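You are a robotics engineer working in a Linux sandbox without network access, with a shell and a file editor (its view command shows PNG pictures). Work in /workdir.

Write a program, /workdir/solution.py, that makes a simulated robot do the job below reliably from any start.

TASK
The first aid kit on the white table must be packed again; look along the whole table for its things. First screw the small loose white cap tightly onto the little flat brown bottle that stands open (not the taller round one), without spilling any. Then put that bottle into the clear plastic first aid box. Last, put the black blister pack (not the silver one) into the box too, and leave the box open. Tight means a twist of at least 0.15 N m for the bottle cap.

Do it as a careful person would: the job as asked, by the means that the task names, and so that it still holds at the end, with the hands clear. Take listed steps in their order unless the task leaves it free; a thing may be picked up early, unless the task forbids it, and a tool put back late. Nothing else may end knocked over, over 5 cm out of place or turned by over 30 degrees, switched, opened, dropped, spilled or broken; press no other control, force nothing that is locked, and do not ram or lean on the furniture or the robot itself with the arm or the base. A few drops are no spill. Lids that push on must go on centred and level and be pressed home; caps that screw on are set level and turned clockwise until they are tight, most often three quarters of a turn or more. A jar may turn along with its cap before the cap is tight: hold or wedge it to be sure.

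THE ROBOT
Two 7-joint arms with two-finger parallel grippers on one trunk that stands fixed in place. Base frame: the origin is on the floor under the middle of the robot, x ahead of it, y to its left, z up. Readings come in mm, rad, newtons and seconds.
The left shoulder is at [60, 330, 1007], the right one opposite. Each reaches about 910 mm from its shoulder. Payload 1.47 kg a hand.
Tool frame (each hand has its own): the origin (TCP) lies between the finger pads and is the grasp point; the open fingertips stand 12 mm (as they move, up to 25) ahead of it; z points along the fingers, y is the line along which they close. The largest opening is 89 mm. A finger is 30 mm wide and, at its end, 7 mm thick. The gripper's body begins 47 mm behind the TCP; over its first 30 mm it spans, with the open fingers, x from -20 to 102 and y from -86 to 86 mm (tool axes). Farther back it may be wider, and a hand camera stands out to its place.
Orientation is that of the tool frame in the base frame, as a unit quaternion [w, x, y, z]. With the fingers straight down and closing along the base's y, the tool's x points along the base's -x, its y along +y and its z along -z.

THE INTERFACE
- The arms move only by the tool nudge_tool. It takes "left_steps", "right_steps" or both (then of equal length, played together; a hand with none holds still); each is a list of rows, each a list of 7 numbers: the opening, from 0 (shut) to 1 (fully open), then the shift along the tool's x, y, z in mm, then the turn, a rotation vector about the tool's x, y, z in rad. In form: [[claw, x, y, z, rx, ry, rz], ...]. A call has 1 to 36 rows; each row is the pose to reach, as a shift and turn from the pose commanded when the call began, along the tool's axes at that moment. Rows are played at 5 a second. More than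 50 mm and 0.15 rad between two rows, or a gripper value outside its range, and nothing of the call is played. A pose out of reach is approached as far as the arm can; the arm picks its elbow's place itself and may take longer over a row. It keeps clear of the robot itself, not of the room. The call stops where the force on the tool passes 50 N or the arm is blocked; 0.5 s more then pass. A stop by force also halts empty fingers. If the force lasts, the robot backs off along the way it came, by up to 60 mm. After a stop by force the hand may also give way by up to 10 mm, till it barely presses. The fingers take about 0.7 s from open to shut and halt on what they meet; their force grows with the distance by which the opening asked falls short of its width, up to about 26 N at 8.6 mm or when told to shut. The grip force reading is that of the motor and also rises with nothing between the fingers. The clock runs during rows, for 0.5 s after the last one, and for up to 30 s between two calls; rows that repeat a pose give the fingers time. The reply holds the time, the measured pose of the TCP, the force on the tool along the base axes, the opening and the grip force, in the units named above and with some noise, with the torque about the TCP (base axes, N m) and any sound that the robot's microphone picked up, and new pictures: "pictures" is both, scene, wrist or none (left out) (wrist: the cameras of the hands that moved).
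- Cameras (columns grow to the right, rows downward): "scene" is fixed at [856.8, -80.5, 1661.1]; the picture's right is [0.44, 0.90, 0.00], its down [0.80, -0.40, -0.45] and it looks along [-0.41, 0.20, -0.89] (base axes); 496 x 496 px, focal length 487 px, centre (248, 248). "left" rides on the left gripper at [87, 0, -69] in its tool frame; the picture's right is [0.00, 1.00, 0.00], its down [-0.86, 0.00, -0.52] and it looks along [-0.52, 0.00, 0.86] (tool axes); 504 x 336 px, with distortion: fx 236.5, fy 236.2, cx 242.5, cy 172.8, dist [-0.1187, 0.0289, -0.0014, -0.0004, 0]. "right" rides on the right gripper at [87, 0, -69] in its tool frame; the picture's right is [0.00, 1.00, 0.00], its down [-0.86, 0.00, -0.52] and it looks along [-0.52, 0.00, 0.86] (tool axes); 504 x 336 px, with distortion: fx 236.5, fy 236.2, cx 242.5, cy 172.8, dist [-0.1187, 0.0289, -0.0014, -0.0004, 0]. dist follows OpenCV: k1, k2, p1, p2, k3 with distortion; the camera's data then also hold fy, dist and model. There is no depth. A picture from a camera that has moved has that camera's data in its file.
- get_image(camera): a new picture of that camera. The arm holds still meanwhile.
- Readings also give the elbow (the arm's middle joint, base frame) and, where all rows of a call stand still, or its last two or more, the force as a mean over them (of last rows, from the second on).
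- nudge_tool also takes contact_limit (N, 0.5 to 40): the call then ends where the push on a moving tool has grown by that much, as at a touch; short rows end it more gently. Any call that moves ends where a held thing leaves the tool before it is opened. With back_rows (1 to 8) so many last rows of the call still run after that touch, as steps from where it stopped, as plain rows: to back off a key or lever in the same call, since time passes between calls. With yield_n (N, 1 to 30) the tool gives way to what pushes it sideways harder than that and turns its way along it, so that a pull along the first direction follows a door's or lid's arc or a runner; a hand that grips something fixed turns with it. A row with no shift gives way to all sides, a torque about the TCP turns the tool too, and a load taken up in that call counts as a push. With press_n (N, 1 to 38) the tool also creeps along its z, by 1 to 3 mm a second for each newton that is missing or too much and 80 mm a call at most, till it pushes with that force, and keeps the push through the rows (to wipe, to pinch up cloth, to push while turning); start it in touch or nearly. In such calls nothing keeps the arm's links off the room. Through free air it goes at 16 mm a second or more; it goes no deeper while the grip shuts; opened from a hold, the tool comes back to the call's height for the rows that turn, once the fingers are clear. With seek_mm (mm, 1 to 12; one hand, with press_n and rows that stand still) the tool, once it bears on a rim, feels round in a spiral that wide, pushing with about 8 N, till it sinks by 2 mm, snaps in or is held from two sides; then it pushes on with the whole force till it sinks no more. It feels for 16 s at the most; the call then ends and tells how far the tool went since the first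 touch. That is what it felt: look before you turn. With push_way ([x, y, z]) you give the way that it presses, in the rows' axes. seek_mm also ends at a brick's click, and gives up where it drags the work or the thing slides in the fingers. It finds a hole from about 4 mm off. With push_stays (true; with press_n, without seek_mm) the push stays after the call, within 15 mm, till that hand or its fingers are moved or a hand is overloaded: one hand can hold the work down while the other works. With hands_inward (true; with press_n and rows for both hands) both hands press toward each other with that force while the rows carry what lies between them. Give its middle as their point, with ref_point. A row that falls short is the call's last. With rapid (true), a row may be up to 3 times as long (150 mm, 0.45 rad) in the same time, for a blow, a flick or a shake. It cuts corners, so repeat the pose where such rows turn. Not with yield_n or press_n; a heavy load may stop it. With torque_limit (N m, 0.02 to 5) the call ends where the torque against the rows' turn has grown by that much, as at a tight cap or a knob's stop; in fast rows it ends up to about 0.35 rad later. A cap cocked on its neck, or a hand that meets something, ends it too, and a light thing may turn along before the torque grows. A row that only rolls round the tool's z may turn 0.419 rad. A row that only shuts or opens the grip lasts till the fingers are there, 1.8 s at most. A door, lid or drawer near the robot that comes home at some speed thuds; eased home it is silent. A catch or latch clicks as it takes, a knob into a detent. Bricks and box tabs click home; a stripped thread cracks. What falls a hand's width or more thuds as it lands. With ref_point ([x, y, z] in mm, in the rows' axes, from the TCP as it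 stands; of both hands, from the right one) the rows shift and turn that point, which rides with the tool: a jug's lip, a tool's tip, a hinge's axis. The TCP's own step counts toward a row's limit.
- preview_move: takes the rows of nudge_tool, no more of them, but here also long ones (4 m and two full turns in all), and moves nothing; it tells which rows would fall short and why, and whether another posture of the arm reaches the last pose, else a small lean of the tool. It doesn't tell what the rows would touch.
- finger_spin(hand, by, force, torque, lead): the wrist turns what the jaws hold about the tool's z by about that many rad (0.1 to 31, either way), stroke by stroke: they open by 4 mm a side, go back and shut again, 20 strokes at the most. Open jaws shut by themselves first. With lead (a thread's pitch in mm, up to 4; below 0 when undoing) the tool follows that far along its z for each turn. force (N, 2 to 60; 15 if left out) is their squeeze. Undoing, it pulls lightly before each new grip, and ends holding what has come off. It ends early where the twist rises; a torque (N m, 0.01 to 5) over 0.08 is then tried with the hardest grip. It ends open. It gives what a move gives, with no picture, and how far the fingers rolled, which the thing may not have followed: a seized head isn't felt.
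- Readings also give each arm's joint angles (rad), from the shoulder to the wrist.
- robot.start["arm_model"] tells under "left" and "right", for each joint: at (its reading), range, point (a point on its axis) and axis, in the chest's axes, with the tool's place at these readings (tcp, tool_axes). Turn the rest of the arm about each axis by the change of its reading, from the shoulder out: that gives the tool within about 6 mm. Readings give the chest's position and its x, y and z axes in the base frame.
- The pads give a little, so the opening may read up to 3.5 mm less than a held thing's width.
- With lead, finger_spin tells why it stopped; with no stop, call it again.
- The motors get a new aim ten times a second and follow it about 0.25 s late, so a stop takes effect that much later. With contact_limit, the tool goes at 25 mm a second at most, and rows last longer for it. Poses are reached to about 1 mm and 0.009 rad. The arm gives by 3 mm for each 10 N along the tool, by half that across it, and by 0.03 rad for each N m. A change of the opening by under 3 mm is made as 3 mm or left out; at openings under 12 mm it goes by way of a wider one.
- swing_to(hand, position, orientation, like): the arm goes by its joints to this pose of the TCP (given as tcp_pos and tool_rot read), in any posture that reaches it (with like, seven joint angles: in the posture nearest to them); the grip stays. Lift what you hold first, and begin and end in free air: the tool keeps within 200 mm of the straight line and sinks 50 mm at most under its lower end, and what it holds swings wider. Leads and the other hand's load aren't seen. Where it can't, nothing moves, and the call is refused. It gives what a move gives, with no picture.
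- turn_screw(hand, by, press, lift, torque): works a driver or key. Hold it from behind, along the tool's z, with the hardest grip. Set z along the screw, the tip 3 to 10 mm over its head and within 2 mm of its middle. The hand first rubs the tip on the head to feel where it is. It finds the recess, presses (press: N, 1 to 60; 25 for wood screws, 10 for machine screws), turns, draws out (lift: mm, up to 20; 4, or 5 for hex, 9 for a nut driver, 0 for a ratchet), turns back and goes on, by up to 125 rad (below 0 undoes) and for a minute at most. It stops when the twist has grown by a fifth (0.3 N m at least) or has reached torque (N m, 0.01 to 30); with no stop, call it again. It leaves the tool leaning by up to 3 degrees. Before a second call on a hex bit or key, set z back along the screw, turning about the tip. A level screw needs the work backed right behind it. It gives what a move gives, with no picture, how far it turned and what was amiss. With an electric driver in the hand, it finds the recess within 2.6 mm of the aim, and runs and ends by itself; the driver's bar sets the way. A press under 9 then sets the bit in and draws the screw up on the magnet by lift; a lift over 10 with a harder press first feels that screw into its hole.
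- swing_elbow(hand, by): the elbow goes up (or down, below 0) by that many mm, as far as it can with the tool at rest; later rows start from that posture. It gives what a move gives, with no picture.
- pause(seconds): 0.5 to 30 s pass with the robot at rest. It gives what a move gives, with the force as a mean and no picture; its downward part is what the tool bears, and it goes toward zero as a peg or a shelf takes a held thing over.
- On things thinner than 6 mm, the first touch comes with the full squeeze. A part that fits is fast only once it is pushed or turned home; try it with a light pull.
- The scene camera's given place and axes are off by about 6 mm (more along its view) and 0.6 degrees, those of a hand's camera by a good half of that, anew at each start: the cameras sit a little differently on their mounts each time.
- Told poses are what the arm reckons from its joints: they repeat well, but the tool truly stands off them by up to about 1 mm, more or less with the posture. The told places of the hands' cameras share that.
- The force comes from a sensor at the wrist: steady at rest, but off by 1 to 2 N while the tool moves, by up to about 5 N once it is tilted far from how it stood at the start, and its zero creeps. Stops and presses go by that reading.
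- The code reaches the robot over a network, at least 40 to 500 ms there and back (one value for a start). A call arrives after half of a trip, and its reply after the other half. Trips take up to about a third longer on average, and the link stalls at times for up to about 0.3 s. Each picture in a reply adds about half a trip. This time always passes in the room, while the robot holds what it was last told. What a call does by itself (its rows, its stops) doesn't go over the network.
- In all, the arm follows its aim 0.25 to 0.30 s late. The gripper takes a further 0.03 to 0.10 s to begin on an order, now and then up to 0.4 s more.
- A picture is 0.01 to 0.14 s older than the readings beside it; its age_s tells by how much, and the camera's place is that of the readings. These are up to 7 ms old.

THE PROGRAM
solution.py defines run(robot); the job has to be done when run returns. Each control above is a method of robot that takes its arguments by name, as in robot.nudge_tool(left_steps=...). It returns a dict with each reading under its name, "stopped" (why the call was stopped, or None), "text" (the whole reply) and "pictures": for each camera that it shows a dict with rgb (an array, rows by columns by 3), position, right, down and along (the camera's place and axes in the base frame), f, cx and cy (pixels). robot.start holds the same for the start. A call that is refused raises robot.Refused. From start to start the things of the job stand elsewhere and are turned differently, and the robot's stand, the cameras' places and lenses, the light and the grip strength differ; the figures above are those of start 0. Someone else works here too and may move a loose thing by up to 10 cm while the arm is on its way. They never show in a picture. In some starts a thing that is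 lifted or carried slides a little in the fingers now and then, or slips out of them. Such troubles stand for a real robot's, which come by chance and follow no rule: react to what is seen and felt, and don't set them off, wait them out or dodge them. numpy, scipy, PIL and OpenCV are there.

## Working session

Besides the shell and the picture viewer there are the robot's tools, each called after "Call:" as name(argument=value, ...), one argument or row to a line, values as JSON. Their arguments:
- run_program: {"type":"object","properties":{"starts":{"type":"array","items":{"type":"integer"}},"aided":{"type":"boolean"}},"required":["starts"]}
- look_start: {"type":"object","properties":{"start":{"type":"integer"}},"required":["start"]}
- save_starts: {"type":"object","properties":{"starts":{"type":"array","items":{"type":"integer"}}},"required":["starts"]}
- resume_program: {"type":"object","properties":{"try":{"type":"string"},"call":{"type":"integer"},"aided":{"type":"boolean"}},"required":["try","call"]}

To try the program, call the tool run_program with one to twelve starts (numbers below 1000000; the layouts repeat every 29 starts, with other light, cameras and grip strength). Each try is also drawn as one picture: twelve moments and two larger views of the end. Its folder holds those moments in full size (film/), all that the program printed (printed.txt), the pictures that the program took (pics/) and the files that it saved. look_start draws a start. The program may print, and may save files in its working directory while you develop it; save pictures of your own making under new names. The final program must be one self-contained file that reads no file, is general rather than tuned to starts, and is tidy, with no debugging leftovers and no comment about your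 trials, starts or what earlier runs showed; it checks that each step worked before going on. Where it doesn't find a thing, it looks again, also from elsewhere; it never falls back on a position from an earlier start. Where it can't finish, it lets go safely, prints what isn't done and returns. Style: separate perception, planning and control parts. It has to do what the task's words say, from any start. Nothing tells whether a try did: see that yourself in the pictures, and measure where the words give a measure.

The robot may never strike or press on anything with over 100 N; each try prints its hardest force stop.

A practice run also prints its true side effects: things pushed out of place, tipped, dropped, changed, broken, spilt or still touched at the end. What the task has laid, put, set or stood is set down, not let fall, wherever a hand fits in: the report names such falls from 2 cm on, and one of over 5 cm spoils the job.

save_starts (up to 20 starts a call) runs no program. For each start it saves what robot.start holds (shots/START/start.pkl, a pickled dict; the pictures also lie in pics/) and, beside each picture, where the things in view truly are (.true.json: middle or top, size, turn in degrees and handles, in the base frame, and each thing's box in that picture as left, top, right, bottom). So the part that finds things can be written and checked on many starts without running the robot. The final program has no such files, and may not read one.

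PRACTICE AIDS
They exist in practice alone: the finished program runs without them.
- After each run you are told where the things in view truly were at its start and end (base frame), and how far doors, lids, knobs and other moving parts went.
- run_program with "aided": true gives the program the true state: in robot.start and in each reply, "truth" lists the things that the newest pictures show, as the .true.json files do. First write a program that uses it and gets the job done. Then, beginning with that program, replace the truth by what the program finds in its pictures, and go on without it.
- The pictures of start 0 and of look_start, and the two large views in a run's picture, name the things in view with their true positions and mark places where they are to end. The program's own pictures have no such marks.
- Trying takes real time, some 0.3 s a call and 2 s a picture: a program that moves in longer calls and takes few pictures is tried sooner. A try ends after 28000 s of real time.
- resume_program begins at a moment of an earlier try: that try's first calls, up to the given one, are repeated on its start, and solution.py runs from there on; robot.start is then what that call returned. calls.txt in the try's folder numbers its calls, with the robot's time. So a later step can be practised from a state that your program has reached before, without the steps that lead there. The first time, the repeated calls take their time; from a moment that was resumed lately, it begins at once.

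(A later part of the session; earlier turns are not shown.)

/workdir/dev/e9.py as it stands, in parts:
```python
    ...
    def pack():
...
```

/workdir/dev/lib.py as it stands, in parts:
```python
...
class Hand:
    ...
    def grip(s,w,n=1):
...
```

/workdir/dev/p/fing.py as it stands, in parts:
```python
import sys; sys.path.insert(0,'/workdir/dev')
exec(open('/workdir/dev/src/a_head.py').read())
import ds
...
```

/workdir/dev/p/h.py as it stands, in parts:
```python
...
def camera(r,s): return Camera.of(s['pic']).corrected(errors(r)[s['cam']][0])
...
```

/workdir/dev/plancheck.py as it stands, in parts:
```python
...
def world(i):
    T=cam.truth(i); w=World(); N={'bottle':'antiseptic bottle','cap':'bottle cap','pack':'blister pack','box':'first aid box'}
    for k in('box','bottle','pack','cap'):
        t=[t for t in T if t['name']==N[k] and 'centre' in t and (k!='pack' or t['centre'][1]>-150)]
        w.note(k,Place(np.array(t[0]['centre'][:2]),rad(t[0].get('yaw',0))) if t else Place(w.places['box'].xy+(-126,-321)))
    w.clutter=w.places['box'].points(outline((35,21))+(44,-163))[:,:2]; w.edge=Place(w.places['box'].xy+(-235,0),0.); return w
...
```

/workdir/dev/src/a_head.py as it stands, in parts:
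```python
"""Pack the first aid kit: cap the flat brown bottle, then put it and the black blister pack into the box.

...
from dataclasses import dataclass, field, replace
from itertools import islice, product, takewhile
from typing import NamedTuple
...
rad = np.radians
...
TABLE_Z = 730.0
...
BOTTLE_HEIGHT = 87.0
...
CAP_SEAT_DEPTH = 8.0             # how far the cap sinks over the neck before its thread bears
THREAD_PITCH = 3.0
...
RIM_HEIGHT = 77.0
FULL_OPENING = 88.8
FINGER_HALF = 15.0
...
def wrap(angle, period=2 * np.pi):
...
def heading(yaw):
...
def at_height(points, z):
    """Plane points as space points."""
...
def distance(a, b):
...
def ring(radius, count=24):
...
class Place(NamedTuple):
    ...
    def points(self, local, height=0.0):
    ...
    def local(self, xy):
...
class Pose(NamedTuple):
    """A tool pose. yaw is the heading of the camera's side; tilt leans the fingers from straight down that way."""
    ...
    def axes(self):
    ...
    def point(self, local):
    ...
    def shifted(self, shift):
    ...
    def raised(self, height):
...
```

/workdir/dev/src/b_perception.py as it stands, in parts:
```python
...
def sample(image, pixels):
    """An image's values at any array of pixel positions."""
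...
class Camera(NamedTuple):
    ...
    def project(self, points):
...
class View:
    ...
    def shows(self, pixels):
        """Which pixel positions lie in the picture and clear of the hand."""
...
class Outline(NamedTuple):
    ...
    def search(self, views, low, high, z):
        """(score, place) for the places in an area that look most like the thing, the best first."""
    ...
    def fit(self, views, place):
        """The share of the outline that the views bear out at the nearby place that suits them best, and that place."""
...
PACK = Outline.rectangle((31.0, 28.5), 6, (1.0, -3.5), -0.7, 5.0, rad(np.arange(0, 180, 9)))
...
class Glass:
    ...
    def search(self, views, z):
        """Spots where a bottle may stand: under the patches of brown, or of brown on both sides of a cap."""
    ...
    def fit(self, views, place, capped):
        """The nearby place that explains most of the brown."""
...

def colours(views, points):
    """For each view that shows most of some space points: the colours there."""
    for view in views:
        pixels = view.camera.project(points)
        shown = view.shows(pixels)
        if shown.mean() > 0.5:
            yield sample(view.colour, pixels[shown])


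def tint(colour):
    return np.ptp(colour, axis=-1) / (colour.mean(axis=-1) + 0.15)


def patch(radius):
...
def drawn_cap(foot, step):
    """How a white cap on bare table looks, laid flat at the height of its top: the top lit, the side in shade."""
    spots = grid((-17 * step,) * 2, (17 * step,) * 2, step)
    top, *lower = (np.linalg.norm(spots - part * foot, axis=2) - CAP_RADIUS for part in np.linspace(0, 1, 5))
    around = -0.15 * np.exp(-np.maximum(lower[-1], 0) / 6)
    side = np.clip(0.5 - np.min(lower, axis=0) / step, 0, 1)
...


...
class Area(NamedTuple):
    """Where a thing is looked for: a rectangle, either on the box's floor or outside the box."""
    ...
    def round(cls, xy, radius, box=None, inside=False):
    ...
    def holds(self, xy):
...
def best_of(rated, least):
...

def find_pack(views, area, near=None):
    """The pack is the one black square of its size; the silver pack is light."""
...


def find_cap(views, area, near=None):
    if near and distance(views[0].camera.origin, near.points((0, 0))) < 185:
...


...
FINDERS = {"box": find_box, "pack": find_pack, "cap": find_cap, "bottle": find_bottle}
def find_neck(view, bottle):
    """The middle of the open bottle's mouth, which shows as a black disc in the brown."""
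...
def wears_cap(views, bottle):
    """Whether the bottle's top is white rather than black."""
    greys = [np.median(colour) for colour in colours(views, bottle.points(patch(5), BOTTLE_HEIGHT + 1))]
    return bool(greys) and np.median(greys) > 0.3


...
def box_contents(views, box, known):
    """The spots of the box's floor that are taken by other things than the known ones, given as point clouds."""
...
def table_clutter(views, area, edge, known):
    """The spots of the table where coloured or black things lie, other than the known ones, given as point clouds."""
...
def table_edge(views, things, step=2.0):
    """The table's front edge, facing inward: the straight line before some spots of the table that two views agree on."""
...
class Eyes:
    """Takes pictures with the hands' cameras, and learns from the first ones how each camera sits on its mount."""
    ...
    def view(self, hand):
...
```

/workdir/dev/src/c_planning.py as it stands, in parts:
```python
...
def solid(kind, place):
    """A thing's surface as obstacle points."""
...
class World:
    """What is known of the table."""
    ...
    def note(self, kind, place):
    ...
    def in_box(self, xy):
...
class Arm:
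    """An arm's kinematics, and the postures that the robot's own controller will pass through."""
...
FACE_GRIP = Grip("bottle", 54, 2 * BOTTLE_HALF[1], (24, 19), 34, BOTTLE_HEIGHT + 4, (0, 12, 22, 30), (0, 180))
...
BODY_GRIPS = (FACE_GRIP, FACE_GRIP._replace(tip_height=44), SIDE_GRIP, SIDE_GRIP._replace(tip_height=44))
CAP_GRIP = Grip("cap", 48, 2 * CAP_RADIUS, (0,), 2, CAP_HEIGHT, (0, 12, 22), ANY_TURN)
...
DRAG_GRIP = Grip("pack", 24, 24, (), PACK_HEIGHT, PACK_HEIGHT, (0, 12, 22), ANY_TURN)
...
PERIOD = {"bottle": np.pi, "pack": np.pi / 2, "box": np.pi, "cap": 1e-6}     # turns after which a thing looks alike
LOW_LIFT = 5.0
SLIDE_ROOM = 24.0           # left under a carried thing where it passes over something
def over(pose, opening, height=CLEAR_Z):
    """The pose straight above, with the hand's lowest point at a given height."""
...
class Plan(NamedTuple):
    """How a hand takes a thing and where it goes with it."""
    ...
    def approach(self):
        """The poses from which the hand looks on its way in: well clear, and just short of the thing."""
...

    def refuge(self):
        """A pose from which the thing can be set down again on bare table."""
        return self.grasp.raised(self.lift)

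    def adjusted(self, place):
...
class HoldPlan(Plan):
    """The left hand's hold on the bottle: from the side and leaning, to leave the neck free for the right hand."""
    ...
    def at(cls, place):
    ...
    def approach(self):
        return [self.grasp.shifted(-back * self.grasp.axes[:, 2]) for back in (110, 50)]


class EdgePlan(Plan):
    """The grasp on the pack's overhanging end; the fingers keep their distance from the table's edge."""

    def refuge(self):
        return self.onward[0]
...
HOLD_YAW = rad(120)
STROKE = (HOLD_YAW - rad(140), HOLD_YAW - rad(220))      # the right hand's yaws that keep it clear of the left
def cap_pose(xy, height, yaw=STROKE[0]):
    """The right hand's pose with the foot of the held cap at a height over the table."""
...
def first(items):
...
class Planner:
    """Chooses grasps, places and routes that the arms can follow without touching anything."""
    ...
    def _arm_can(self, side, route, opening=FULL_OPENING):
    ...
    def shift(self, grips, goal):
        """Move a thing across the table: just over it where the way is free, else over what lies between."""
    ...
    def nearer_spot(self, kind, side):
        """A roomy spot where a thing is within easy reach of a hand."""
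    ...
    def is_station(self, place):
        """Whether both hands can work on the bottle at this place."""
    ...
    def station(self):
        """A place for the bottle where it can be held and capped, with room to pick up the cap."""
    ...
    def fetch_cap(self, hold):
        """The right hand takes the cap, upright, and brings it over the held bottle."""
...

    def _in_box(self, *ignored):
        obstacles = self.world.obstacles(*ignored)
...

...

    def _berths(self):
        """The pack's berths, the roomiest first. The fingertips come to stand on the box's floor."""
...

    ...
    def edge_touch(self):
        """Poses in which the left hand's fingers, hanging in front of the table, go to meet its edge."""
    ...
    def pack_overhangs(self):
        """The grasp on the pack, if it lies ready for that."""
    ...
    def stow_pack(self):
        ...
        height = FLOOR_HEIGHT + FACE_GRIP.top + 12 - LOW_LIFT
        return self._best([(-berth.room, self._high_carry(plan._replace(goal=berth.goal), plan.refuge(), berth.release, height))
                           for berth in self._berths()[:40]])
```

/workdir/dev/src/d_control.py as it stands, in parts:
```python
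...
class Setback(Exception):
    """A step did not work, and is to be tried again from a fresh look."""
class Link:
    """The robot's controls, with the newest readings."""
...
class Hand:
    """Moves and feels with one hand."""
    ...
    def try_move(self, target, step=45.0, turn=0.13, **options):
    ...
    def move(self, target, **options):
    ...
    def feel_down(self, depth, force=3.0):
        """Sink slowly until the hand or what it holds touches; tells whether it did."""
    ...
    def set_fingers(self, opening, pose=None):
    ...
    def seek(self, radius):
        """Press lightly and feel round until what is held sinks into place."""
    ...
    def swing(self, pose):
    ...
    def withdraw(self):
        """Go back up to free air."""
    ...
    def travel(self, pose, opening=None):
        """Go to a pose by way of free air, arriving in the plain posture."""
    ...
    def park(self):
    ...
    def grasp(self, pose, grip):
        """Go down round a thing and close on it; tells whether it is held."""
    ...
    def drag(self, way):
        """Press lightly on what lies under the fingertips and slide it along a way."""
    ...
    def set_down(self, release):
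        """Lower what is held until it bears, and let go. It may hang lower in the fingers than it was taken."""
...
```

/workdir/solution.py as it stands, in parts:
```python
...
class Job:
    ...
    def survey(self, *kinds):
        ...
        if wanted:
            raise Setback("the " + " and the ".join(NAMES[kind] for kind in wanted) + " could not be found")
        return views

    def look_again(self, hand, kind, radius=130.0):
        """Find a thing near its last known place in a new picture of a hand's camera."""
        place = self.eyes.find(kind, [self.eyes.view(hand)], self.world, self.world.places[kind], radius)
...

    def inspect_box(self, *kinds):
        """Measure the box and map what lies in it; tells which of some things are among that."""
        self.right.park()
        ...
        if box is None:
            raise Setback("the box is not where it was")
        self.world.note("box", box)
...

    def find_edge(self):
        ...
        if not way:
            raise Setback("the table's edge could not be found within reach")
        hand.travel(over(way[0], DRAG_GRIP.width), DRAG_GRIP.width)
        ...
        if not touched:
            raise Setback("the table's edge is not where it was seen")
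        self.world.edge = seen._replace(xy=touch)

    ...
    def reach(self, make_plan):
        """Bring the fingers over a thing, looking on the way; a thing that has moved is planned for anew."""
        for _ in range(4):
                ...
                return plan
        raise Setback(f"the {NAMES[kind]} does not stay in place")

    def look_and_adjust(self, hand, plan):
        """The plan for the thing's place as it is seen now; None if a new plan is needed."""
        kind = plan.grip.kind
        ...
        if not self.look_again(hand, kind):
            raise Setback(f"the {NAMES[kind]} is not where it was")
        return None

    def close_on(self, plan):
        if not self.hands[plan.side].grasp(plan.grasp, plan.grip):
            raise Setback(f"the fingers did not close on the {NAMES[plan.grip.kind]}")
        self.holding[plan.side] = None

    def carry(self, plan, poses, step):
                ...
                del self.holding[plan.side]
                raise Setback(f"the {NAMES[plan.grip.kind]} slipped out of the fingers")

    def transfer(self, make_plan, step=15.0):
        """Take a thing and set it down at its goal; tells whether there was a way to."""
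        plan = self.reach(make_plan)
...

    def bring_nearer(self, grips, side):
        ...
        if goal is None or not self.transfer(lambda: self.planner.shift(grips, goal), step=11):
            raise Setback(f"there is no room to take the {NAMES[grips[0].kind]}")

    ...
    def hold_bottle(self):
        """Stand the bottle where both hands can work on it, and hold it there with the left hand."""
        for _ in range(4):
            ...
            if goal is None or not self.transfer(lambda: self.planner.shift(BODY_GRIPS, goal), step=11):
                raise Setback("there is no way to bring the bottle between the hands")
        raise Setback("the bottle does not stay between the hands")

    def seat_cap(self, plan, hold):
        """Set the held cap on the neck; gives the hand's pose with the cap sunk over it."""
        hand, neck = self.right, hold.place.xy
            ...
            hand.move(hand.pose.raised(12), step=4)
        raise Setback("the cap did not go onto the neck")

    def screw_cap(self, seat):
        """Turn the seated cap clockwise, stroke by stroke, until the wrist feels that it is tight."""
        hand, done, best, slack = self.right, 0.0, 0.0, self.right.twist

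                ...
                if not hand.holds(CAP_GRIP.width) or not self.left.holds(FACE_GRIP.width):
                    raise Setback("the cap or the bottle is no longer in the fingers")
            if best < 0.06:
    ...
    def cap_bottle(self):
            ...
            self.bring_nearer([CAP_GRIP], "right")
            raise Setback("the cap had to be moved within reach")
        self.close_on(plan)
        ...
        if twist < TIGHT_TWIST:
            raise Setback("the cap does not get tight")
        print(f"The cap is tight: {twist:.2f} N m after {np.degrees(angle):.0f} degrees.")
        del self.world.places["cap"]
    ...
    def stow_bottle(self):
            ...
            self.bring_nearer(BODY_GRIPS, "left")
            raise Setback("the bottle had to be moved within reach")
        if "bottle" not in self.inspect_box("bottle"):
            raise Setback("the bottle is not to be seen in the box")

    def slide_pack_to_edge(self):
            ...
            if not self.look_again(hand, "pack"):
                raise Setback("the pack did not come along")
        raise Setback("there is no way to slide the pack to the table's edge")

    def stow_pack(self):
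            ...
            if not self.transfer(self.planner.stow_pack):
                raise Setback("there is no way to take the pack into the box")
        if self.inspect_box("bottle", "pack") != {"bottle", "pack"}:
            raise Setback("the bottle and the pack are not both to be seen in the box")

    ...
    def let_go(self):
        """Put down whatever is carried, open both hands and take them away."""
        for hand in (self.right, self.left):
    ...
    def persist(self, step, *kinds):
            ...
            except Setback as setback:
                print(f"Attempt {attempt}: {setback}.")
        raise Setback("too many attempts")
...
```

```bash
cd /workdir/dev && python3 - <<'E'
s=open('src/b_perception.py').read()
i=s.index('def find_pack('); j=s.index('def find_cap(')
s=s[:i]+'''def is_black(view, pack):
    """Whether each quarter of the pack's place that a view shows is black, and darker than what lies round it."""
    quarters = [greys(view, pack.points(patch(10) + middle, 2)) for middle in product((-15, 15), repeat=2)]
    quarters, around = [np.median(grey) for grey in quarters if len(grey) > 12], greys(view, pack.points(ring(48, 48)))
    return len(quarters) > 1 and len(around) > 12 and max(quarters) < min(0.22, 0.62 * np.percentile(around, 60))


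def find_pack(views, area, near=None):
    """The pack is the one black square of its size; the silver pack is light."""
    guesses = [place for _, place in PACK.search(views, area.low, area.high, area.z) if area.holds(place.xy)]
    fits = [PACK.fit(views, guess._replace(yaw=guess.yaw + turn))
            for guess in guesses[:4] + [near] * (near is not None) for turn in (0, np.pi / 2)]
    return best_of([(support, place) for support, place in fits
                    if area.holds(place.xy) and any(is_black(view, place) for view in views)], 0.45)


'''+s[j:]
i=s.index('def colours('); j=s.index('def tint(')
s=s[:i]+'''def greys(view, points):
    """The brightness at those of some space points that a view shows."""
    pixels = view.camera.project(points)
    return sample(view.colour, pixels).mean(axis=-1)[view.shows(pixels)]


'''+s[j:]
s=s.replace('''    greys = [np.median(colour) for colour in colours(views, bottle.points(patch(5), BOTTLE_HEIGHT + 1))]
    return bool(greys) and np.median(greys) > 0.3
''','''    top = np.concatenate([greys(view, bottle.points(patch(5), BOTTLE_HEIGHT + 1)) for view in views])
    return len(top) > 0 and np.median(top) > 0.3
''')
open('src/b_perception.py','w').write(s)
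E
cat > src/e_task.py <<'E'
# ======================================================================================================
# The job
# ======================================================================================================

NAMES = {"bottle": "flat brown bottle", "cap": "white cap", "pack": "black blister pack", "box": "first aid box"}
TIGHT_TWIST = 0.15
AIMED_TWIST = 0.23
MOST_ATTEMPTS = 5

# The part of the room where the table's things may lie, and the spots over it from which the hands look for them.
TABLE_AREA = (np.array([260.0, -900.0]), np.array([1000.0, 540.0]))
LOOKOUTS = ([("left", (700, 200, 1000)), ("left", (560, 250, 1000)), ("left", (450, 280, 1000)),
             ("right", (700, -160, 1000)), ("right", (560, -200, 1000)), ("right", (450, -130, 1000))],
            [("left", (640, 300, 1060)), ("left", (520, 60, 1060)),
             ("right", (620, -30, 1060)), ("right", (680, -450, 1100)), ("right", (500, -520, 1100))])
LOOK_TILT = rad(25)         # the hand's camera then looks straight down


class Job:
    def __init__(self, robot):
        self.link = Link(robot)
        arms = {side: Arm(robot.start, side) for side in ("left", "right")}
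        self.hands = {side: Hand(self.link, arm) for side, arm in arms.items()}
        self.left, self.right = self.hands["left"], self.hands["right"]
        self.world = World()
        self.planner = Planner(arms, self.world)
        self.eyes = Eyes(self.link)
        self.holding = {}           # by side: the plan under which a thing is carried; None for one held where it stands
        self.edge_felt = False

    # ---- looking ----

    def locate(self, kind, views, area, near=None):
        place = FINDERS[kind](views, area, near)
        if place:
            self.world.note(kind, place)
        return place

    def survey(self, *kinds):
        """Find things anywhere on the table or in the box, looking from more places until all are found."""
        views, wanted = [], list(kinds)
        for lookouts in LOOKOUTS:
            for side, group in groupby(lookouts, key=lambda lookout: lookout[0]):
                hand = self.hands[side]
                hand.withdraw()
                for _, position in group:
                    hand.swing(Pose(np.array(position, float), 0.0, LOOK_TILT))
                    if hand.opening < FULL_OPENING:
                        hand.set_fingers(FULL_OPENING)
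                    views.append(self.eyes.view(hand))
                hand.park()
            wanted = [kind for kind in wanted if not self.locate_anywhere(kind, views)]
            if not wanted:
                return views
        raise Setback("the " + " and the ".join(NAMES[kind] for kind in wanted) + " could not be found")

    def locate_anywhere(self, kind, views):
        box = None if kind == "box" else self.world.places.get("box")
        if kind == "cap" and "bottle" in self.world.places and wears_cap(views, self.world.places["bottle"]):
            self.world.places.pop("cap", None)
            return True
        return bool(self.locate(kind, views, Area(*TABLE_AREA, box))
                    or box and kind != "cap" and self.locate(kind, views, Area.round(box.xy, 120, box, inside=True)))

    def look_again(self, hand, kind):
        """Find a thing near its last known place in a new picture of a hand's camera."""
        last = self.world.places[kind]
        area = Area.round(last.xy, 130, self.world.places["box"], self.world.in_box(last.xy))
        return self.locate(kind, [self.eyes.view(hand)], area, last)

    def look_round(self):
        views = self.survey("box", "bottle", "cap", "pack")
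        self.world.edge = table_edge(views, self.world.seen_at)
        if self.world.edge is None:
            raise Setback("the table's edge could not be found")
        known = [solid(kind, place) for kind, place in self.world.places.items()]
        self.world.clutter = table_clutter(views, Area(*TABLE_AREA), self.world.edge, known)

    def inspect_box(self, *kinds):
        """Measure the box and map what lies in it; tells which of some things are among that."""
        self.right.park()
        poses = self.planner.box_lookouts(LOOK_TILT)
        if poses is None:
            raise Setback("the box is out of reach")
        self.left.travel(poses[0], FULL_OPENING)
        views = [self.eyes.view(self.left)]
        self.left.move(poses[1])
        views.append(self.eyes.view(self.left))
        box = self.locate("box", views, Area.round(self.world.places["box"].xy, 130))
        if box is None:
            raise Setback("the box is not where it was")
        inside = {kind for kind in kinds if self.locate(kind, views, Area.round(box.xy, 120, box, inside=True))}
        self.world.contents = box_contents(views, box, [solid(kind, self.world.places[kind]) for kind in inside])
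        return inside

    def feel_edge(self):
        """Feel exactly how far away the table's edge is."""
        hand, way = self.left, self.planner.edge_touch()
        if way is None:
            raise Setback("the table's edge is out of reach")
        hand.travel(over(way[0], DRAG_GRIP.width), DRAG_GRIP.width)
        hand.move(over(way[0], hand.opening, TABLE_Z + 12))
        hand.move(way[0], step=3, contact_limit=3)
        touched = hand.try_move(way[1], step=1.0, contact_limit=2.5)
        touch = hand.pose.point((FINGER_HALF - 0.5, 0, 0))[:2]
        hand.move(way[0])
        if not touched:
            raise Setback("the table's edge is not where it was seen")
        self.world.edge, self.edge_felt = self.world.edge._replace(xy=touch), True

    # ---- taking and putting ----

    def reach(self, make_plan):
        """Bring the fingers over a thing, looking on the way; a thing that has moved is planned for anew."""
        for _ in range(4):
            plan = make_plan()
            if plan is None:
                return None
            hand, kind = self.hands[plan.side], plan.grip.kind
            for other in self.hands.values():
                if other is not hand and other.side not in self.holding:
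                    other.park()
            hand.travel(plan.approach()[0], plan.grip.opening)
            hand.way_out = [plan.approach()[0]]
            plan = self.look_and_adjust(hand, plan)
            if plan:
                hand.move(plan.approach()[1], step=20)
                if self.still_there(hand, kind):
                    return plan
                hand.move(plan.approach()[0], step=20)
                plan = self.look_and_adjust(hand, plan)
            if plan:
                hand.move(plan.approach()[1], step=20)
                return plan
        raise Setback(f"the {NAMES[kind]} does not stay in place")

    def still_there(self, hand, kind):
        """Whether a close look shows a thing where it was measured from farther off."""
        known = self.world.places[kind]
        seen = self.look_again(hand, kind)
        if seen and distance(seen.xy, known.xy) < 8 and abs(wrap(seen.yaw - known.yaw, PERIOD[kind])) < rad(12):
            self.world.places[kind] = known
            return True
        return False

    def look_and_adjust(self, hand, plan):
        """The plan for the thing's place as it is seen now; None if a new plan is needed."""
        kind = plan.grip.kind
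        place = self.look_again(hand, kind)
        if place:
            return plan.adjusted(place)
        hand.withdraw()
        if not self.look_again(hand, kind):
            raise Setback(f"the {NAMES[kind]} is not where it was")
        return None

    def close_on(self, plan):
        if not self.hands[plan.side].grasp(plan.grasp, plan.grip):
            raise Setback(f"the fingers did not close on the {NAMES[plan.grip.kind]}")
        self.holding[plan.side] = None

    def carry(self, plan, poses, step):
        hand = self.hands[plan.side]
        self.holding[plan.side], hand.way_out = plan, []
        for pose in poses:
            if distance(pose.position, hand.pose.position) + 100 * abs(pose.yaw - hand.pose.yaw) < 2.5:
                continue
            if not hand.carry(pose, plan.grip, step):
                del self.holding[plan.side]
                raise Setback(f"the {NAMES[plan.grip.kind]} slipped out of the fingers")

    def transfer(self, make_plan, step=15.0):
        """Take a thing and set it down at its goal; tells whether there was a way to."""
        plan = self.reach(make_plan)
        if plan is None:
            return False
        hand = self.hands[plan.side]
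        self.close_on(plan)
        self.carry(plan, [plan.grasp.raised(plan.lift), *plan.onward[:-1]], step)
        hand.set_down(plan.onward[-1])
        del self.holding[plan.side]
        self.world.note(plan.grip.kind, plan.goal)
        hand.move(over(hand.pose, hand.width), step=15)
        return True

    def bring_nearer(self, grips, side):
        goal = self.planner.nearer_spot(grips[0].kind, side)
        if goal is None or not self.transfer(lambda: self.planner.shift(grips, goal), step=11):
            raise Setback(f"there is no room to take the {NAMES[grips[0].kind]}")

    # ---- capping the bottle ----

    def bottle_place(self):
        place = self.world.places["bottle"]
        return place._replace(yaw=HOLD_YAW + wrap(place.yaw - HOLD_YAW, np.pi))

    def plan_hold(self):
        return HoldPlan.at(self.bottle_place()) if self.planner.is_station(self.bottle_place()) else None

    def hold_bottle(self):
        """Stand the bottle where both hands can work on it, and hold it there with the left hand."""
        for _ in range(4):
            hold = self.reach(self.plan_hold)
            if hold:
                self.close_on(hold)
                return hold
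            goal = self.planner.station()
            if goal is None or not self.transfer(lambda: self.planner.shift(BODY_GRIPS, goal), step=11):
                raise Setback("there is no way to bring the bottle between the hands")
        raise Setback("the bottle does not stay between the hands")

    def seat_cap(self, plan, hold):
        """Set the held cap on the neck; gives the hand's pose with the cap sunk over it."""
        hand, rim = self.right, plan.grasp.position[2] + BOTTLE_HEIGHT
        for radius in (4, 6, 8):
            self.carry(plan, [cap_pose(hold.place.xy, BOTTLE_HEIGHT + 35)], 20)
            neck = find_neck(self.eyes.view(hand), hold.place)
            if neck is None:
                raise Setback("the bottle's mouth is not to be seen")
            hand.move(cap_pose(neck, BOTTLE_HEIGHT + 10), step=5, contact_limit=4)
            hand.feel_down(24)
            touch = hand.pose.position[2]
            if touch > rim - CAP_SEAT_DEPTH + 2:
                hand.seek(radius)
            height = hand.pose.position[2]
            sunk = touch - height > CAP_SEAT_DEPTH - 2 or abs(rim - CAP_SEAT_DEPTH - height) < 2
            if sunk and abs(rim - CAP_SEAT_DEPTH - height) < 7 and hand.holds(CAP_GRIP.width):
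                return hand.pose._replace(yaw=STROKE[0], tilt=0.0)
            hand.move(hand.pose.raised(12), step=4)
        raise Setback("the cap did not go onto the neck")

    def put_cap_on(self, hold):
        plan = self.reach(lambda: self.planner.fetch_cap(hold))
        if plan is None:
            self.let_go()
            self.bring_nearer([CAP_GRIP], "right")
            raise Setback("the cap had to be moved within reach")
        self.close_on(plan)
        self.carry(plan, [plan.grasp.raised(plan.lift)], 20)
        seat = self.seat_cap(plan, hold)
        self.holding["right"] = None
        del self.world.places["cap"]
        return seat

    def take_cap_on_neck(self, hold):
        """Take hold of a cap that sits on the neck already."""
        seat = cap_pose(hold.place.xy, BOTTLE_HEIGHT - CAP_SEAT_DEPTH)
        self.right.travel(seat.raised(45), CAP_GRIP.opening)
        self.close_on(Plan("right", CAP_GRIP, hold.place, seat))
        return seat

    def screw_cap(self, seat):
        """Turn the seated cap clockwise, stroke by stroke, until the wrist feels that it is tight."""
        hand, done, best, slack = self.right, 0.0, 0.0, self.right.twist

        def pose(yaw):
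            return seat._replace(yaw=yaw).raised(-THREAD_PITCH * (done + STROKE[0] - yaw) / (2 * np.pi))

        for stroke in range(12):
            if stroke:
                hand.set_fingers(CAP_GRIP.width + 11)
                hand.move(pose(STROKE[0]))
                slack = hand.twist
                hand.set_fingers(0, pose(STROKE[0]))
                if not hand.holds(CAP_GRIP.width) or not self.left.holds(FACE_GRIP.width):
                    raise Setback("the cap or the bottle is no longer in the fingers")
            if best < 0.06:
                hand.try_move(pose(STROKE[1]), torque_limit=0.08)
            while best < AIMED_TWIST and hand.pose.yaw > STROKE[1] + rad(3):
                hand.try_move(pose(hand.pose.yaw - rad(4)))
                best = max(best, hand.twist - slack)
            done += STROKE[0] - hand.pose.yaw
            if best >= AIMED_TWIST or (best > TIGHT_TWIST + 0.03 and STROKE[0] - hand.pose.yaw > rad(60)):
                break
        return best, done

    def cap_bottle(self):
        hold = self.hold_bottle()
        seat = self.put_cap_on(hold) if "cap" in self.world.places else self.take_cap_on_neck(hold)
        twist, angle = self.screw_cap(seat)
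        if twist < TIGHT_TWIST:
            raise Setback("the cap does not get tight")
        print(f"The cap is tight: {twist:.2f} N m after {np.degrees(angle):.0f} degrees.")

    # ---- packing ----

    def stow_bottle(self):
        if self.inspect_box("bottle") and self.planner.berths():
            return
        if not self.transfer(self.planner.stow_bottle):
            self.bring_nearer(BODY_GRIPS, "left")
            raise Setback("the bottle had to be moved within reach")
        if not self.inspect_box("bottle"):
            raise Setback("the bottle is not to be seen in the box")

    def slide_pack_to_edge(self):
        for _ in range(6):
            if self.planner.pack_overhangs():
                return
            plan = self.reach(self.planner.drag_pack)
            if plan is None:
                break
            hand = self.hands[plan.side]
            hand.drag(plan.onward[:-1])
            hand.way_out = []
            hand.move(over(hand.pose, hand.width), step=20)
            self.world.note("pack", plan.goal)
            if not self.look_again(hand, "pack"):
                raise Setback("the pack did not come along")
        raise Setback("there is no way to slide the pack to the table's edge")

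    def stow_pack(self):
        if not self.world.in_box(self.world.places["pack"].xy):
            if not self.edge_felt:
                self.feel_edge()
            self.slide_pack_to_edge()
            self.inspect_box("bottle")
            if not self.transfer(self.planner.stow_pack):
                raise Setback("there is no way to take the pack into the box")
        if self.inspect_box("bottle", "pack") != {"bottle", "pack"}:
            raise Setback("the bottle and the pack are not both to be seen in the box")

    # ---- the whole ----

    def put_back(self, hand, plan):
        """Set a carried thing down on bare table: a bottle that is just over it at once, else where it came from."""
        release = plan.refuge()
        height = hand.pose.position[2] - release.position[2]
        if plan.grip.kind == "bottle" and abs(height) < 2 * LOW_LIFT and not self.world.in_box(hand.pose.position):
            release = hand.pose.raised(-height)
        else:
            safe = max(height, RIM_HEIGHT + SLIDE_ROOM)
            for pose in (hand.pose.raised(safe - height), release.raised(safe)):
                hand.carry(pose, plan.grip, 15)
        hand.set_down(release)

    def let_go(self):
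        """Put down whatever is carried, open both hands and take them away."""
        for hand in (self.right, self.left):
            plan = self.holding.pop(hand.side, None)
            if plan and hand.holds(plan.grip.width):
                self.put_back(hand, plan)
            elif over(hand.pose, hand.width).position[2] > hand.pose.position[2] + 5:
                hand.set_fingers(hand.width + (10 if self.world.in_box(hand.pose.position) else 22))
            hand.park()

    def persist(self, step, *kinds):
        """Do a step; after a setback let go, look for its things anew and do it again. Tells whether it got done."""
        for attempt in range(1, MOST_ATTEMPTS + 1):
            try:
                self.let_go()
                if attempt > 1 and kinds:
                    self.survey("box", *kinds)
                step()
                return True
            except Setback as setback:
                print(f"Attempt {attempt}: {setback}.")
        return False

    def run(self):
        steps = [("find the things on the table", self.look_round),
                 ("screw the cap onto the bottle", self.cap_bottle, "bottle", "cap"),
                 ("put the bottle into the box", self.stow_bottle, "bottle"),
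                 ("put the black blister pack into the box", self.stow_pack, "pack")]
        while steps and self.persist(*steps[0][1:]):
            steps.pop(0)
        if not self.persist(lambda: None):
            steps.append(("take the hands away",))
        print("Not done: " + "; ".join(step[0] for step in steps) + "." if steps else "The kit is packed.")


def run(robot):
    Job(robot).run()
E
python3 - <<'E'
c=open('/workdir/dev/src/c_planning.py').read()
c=c.replace('''        """A pose from which the thing can be set down again on bare table."""
        return self.grasp.raised(self.lift)
''','''        """A pose in which the thing can be set down again on bare table."""
        return self.grasp
''').replace('''    def refuge(self):
        return self.onward[0]
''','''    def refuge(self):
        return self.onward[0].raised(-LOW_LIFT)
''').replace("plan.refuge(), berth.release","plan.onward[0], berth.release").replace("_berths(","berths(")
c=c.replace('''    def _in_box(self, *ignored):''','''    def box_lookouts(self, tilt):
        """Two poses from which the left hand's camera looks down into the box."""
        xy = self.world.places["box"].xy
        routes = ([Pose(at_height(xy + (-70, middle + aside), TABLE_Z + height), 0.0, tilt) for aside in (40, -40)]
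                  for height in (170, 220, 270) for middle in (0, -40))
        return first(route for route in routes if self._arm_can("left", route))

    def _in_box(self, *ignored):''')
c=c.replace('''        return [self.grasp.shifted(-back * self.grasp.axes[:, 2]) for back in (110, 50)]
''','''        return [self.grasp.shifted(-back * self.grasp.axes[:, 2]) for back in (110, 50)]

    def adjusted(self, place):
        """From the side, the bottle's distance is hard to judge; a small change of it counts half."""
        farther = self.place.local(place.xy)[0]
        return super().adjusted(place._replace(xy=place.xy - heading(self.place.yaw) * farther / 2 * (abs(farther) < 10)))
''')
open('/workdir/dev/src/c_planning.py','w').write(c)
a=open('/workdir/dev/src/a_head.py').read().replace("import islice, product","import groupby, islice, product")
open('/workdir/dev/src/a_head.py','w').write(a)
E
cat plancheck.py; cat pc.sh
```

```text
import sys,time; sys.path[:0]=['/tmp','/workdir/dev']
from sol import *
import cam
D=np.degrees
def desc(p): return None if p is None else f"{p.side[0]} w{p.grip.width:.0f}/{p.grip.tip_height:.0f} y{D(p.grasp.yaw):.0f} t{D(p.grasp.tilt):.0f}"+(f">y{D(p.onward[-1].yaw):.0f}"+(f" t{D(p.onward[-1].tilt):.0f}" if p.onward[-1].tilt!=p.grasp.tilt else '')+f" n{len(p.onward)}" if p.onward else '')
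G=lambda c,h:np.array(list(product(np.linspace(-h[0],h[0],int(h[0]/3)),np.linspace(-h[1],h[1],int(h[1]/3)))))+c
def world(i):
    T=cam.truth(i); w=World(); N={'bottle':'antiseptic bottle','cap':'bottle cap','pack':'blister pack','box':'first aid box'}
    for k in('box','bottle','pack','cap'):
        t=[t for t in T if t['name']==N[k] and 'centre' in t and (k!='pack' or t['centre'][1]>-150)]
        w.note(k,Place(np.array(t[0]['centre'][:2]),rad(t[0].get('yaw',0))) if t else Place(w.places['box'].xy+(-126,-321)))
    w.clutter=w.places['box'].points(outline((35,21))+(44,-163))[:,:2]; w.edge=Place(w.places['box'].xy+(-235,0),0.); return w
R=lambda v:'(%d,%d)'%tuple(np.round(v))
if __name__=='__main__':
  for i in map(int,sys.argv[1:]) if sys.argv[1:] else range(29):
    t0=time.time(); S=cam.start(i); arms={s:Arm(S,s) for s in('left','right')}; w=world(i); P=Planner(arms,w); box=w.places['box']
    st=P.station(); out=[str(i),R(box.xy),'W',st and R(st.xy)]
    if st:
        out+=['|',desc(P.shift(BODY_GRIPS,st))]; w.note('bottle',st); out+=['| cap',bool(P.fetch_cap(HoldPlan.at(st)))]; del w.places['cap']
        w.contents=box.points(np.vstack([G((-47,-81),(13,21)),G((-42,6),(14,35)),G((0,80),(55,16))]))[:,:2]; t1=time.time(); p=P.stow_bottle(); out+=['| B',desc(p),'%.0fs'%(time.time()-t1)]
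        if p:
            out+=[R(box.local(p.goal.xy)),round(clearance(p.onward[-1],p.grip.width+10,w.obstacles('bottle')))]; w.note('bottle',p.goal); out+=['| T',bool(P.edge_touch())]
            for k in range(3):
                p=P.stow_pack()
                if p: break
                q=P.drag_pack(); out+=['| D',desc(q)]
                if not q: break
                out+=[R(box.local(q.goal.xy))]; w.note('pack',q.goal)
            out+=['| P',desc(p)]
            if p: out+=[R(box.local(p.goal.xy)),round(Berth(p.goal,p.onward[-1]).gaps(w.obstacles('pack')).min())]
    print(*out,'%.0fs'%(time.time()-t0),flush=True)
cd /workdir/dev; ./build.sh truth /tmp/sol.py; export OMP_NUM_THREADS=1 OPENBLAS_NUM_THREADS=1; (python3 plancheck.py $(seq 0 14) > /tmp/a.txt &  python3 plancheck.py $(seq 15 28) >/tmp/b.txt; wait); cat /tmp/a.txt /tmp/b.txt | sed 's/| cap r/|/; s/->y-20 t0//'
```

```bash
cd /workdir/dev; ls -la . src p; cat build.sh pc.sh lg.sh; wc -l src/*.py
```

```text
.:
total 140
drwxr-xr-x 5 agent agent 4096 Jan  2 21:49 .
drwxr-xr-x 9 agent agent 4096 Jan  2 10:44 ..
-rwxr-xr-x 1 agent agent  392 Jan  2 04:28 build.sh
-rw-r--r-- 1 agent agent 1662 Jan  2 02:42 cam.py
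-rw-r--r-- 1 agent agent  833 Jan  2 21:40 ds.py
-rw-r--r-- 1 agent agent 1067 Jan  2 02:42 e1.py
-rw-r--r-- 1 agent agent 1322 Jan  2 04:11 e10.py
-rw-r--r-- 1 agent agent  628 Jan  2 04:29 e11.py
-rw-r--r-- 1 agent agent  768 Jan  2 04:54 e12.py
-rw-r--r-- 1 agent agent 1356 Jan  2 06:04 e13.py
-rw-r--r-- 1 agent agent  928 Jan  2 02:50 e2.py
-rw-r--r-- 1 agent agent 1089 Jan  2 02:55 e3.py
-rw-r--r-- 1 agent agent 1511 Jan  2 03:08 e4.py
-rw-r--r-- 1 agent agent  784 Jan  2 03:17 e5.py
-rw-r--r-- 1 agent agent 1133 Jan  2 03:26 e6.py
-rw-r--r-- 1 agent agent  371 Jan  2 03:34 e7.py
-rw-r--r-- 1 agent agent 1132 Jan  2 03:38 e8.py
-rw-r--r-- 1 agent agent 1380 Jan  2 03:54 e9.py
-rw-r--r-- 1 agent agent 1332 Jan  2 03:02 kin.py
-rwxr-xr-x 1 agent agent  289 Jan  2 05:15 lg.sh
-rw-r--r-- 1 agent agent 4921 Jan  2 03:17 lib.py
-rwxr-xr-x 1 agent agent   78 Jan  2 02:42 mk.sh
drwxr-xr-x 2 agent agent 4096 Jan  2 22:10 p
-rwxr-xr-x 1 agent agent   92 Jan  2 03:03 p.sh
-rwxr-xr-x 1 agent agent  262 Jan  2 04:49 pc.sh
-rw-r--r-- 1 agent agent 2342 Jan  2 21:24 plancheck.py
-rw-r--r-- 1 agent agent 2322 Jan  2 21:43 sfm.py
-rw-r--r-- 1 agent agent  772 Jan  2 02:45 sheet.py
drwxr-xr-x 2 agent agent 4096 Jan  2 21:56 src
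drwxr-xr-x 2 agent agent 4096 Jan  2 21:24 src_v1
-rw-r--r-- 1 agent agent 1099 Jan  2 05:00 t.py
-rwxr-xr-x 1 agent agent  249 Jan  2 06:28 x.sh
-rw-r--r-- 1 agent agent 1309 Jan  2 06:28 x1.py
-rw-r--r-- 1 agent agent 2707 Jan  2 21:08 x2.py

p:
total 68
drwxr-xr-x 2 agent agent 4096 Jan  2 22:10 .
drwxr-xr-x 5 agent agent 4096 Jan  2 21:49 ..
-rw-r--r-- 1 agent agent 3774 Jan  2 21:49 fing.py
-rw-r--r-- 1 agent agent 2002 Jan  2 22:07 h.py
-rw-r--r-- 1 agent agent 1581 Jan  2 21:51 t1.py
-rw-r--r-- 1 agent agent  723 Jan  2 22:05 t10.py
-rw-r--r-- 1 agent agent  903 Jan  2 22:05 t11.py
-rw-r--r-- 1 agent agent 2678 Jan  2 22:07 t12.py
-rw-r--r-- 1 agent agent 1044 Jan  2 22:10 t13.py
-rw-r--r-- 1 agent agent  743 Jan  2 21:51 t2.py
-rw-r--r-- 1 agent agent  700 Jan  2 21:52 t3.py
-rw-r--r-- 1 agent agent  956 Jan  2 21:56 t4.py
-rw-r--r-- 1 agent agent 1026 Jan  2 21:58 t5.py
-rw-r--r-- 1 agent agent  650 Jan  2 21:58 t6.py
-rw-r--r-- 1 agent agent 1365 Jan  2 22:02 t7.py
-rw-r--r-- 1 agent agent 1026 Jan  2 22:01 t8.py
-rw-r--r-- 1 agent agent 1683 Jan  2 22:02 t9.py

src:
total 116
drwxr-xr-x 2 agent agent  4096 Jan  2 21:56 .
drwxr-xr-x 5 agent agent  4096 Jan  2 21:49 ..
-rw-r--r-- 1 agent agent  5747 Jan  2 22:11 a_head.py
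-rw-r--r-- 1 agent agent 28687 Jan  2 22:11 b_perception.py
-rw-r--r-- 1 agent agent 30530 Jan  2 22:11 c_planning.py
-rw-r--r-- 1 agent agent  7684 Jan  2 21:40 d_control.py
-rw-r--r-- 1 agent agent 17516 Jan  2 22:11 e_task.py
-rw-r--r-- 1 agent agent  1823 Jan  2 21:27 y_truth.py
-rw-r--r-- 1 agent agent  2061 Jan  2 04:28 z_dev.py
#!/bin/bash
# build.sh truth|dev|final
cd /workdir/dev/src
case $1 in
truth) cat a_head.py y_truth.py c_planning.py d_control.py e_task.py z_dev.py;;
dev) cat a_head.py b_perception.py c_planning.py d_control.py e_task.py z_dev.py;;
final) cat a_head.py b_perception.py c_planning.py d_control.py e_task.py;;
esac > ${2:-/workdir/solution.py}
python3 -m py_compile ${2:-/workdir/solution.py}
cd /workdir/dev; ./build.sh truth /tmp/sol.py; export OMP_NUM_THREADS=1 OPENBLAS_NUM_THREADS=1; (python3 plancheck.py $(seq 0 14) > /tmp/a.txt &  python3 plancheck.py $(seq 15 28) >/tmp/b.txt; wait); cat /tmp/a.txt /tmp/b.txt | sed 's/| cap r/|/; s/->y-20 t0//'
#!/bin/bash
# lg.sh run from to
sed 's/ q\[[^]]*\]//; s/cap_bottle\///; s/the force on the tool changed by as much as was asked.*/TOUCH/; s/[a-z ]*hand): //' /workdir/runs/$1*/log.txt | awk -v a=${2:-0} -v b=${3:-9999} '{ if ($1+0>0) n=$1+0; if (n>=a && n<=b) print }' | cut -c1-${4:-200}
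  153 src/a_head.py
  522 src/b_perception.py
  567 src/c_planning.py
  175 src/d_control.py
  373 src/e_task.py
   29 src/y_truth.py
   38 src/z_dev.py
 1857 total
```

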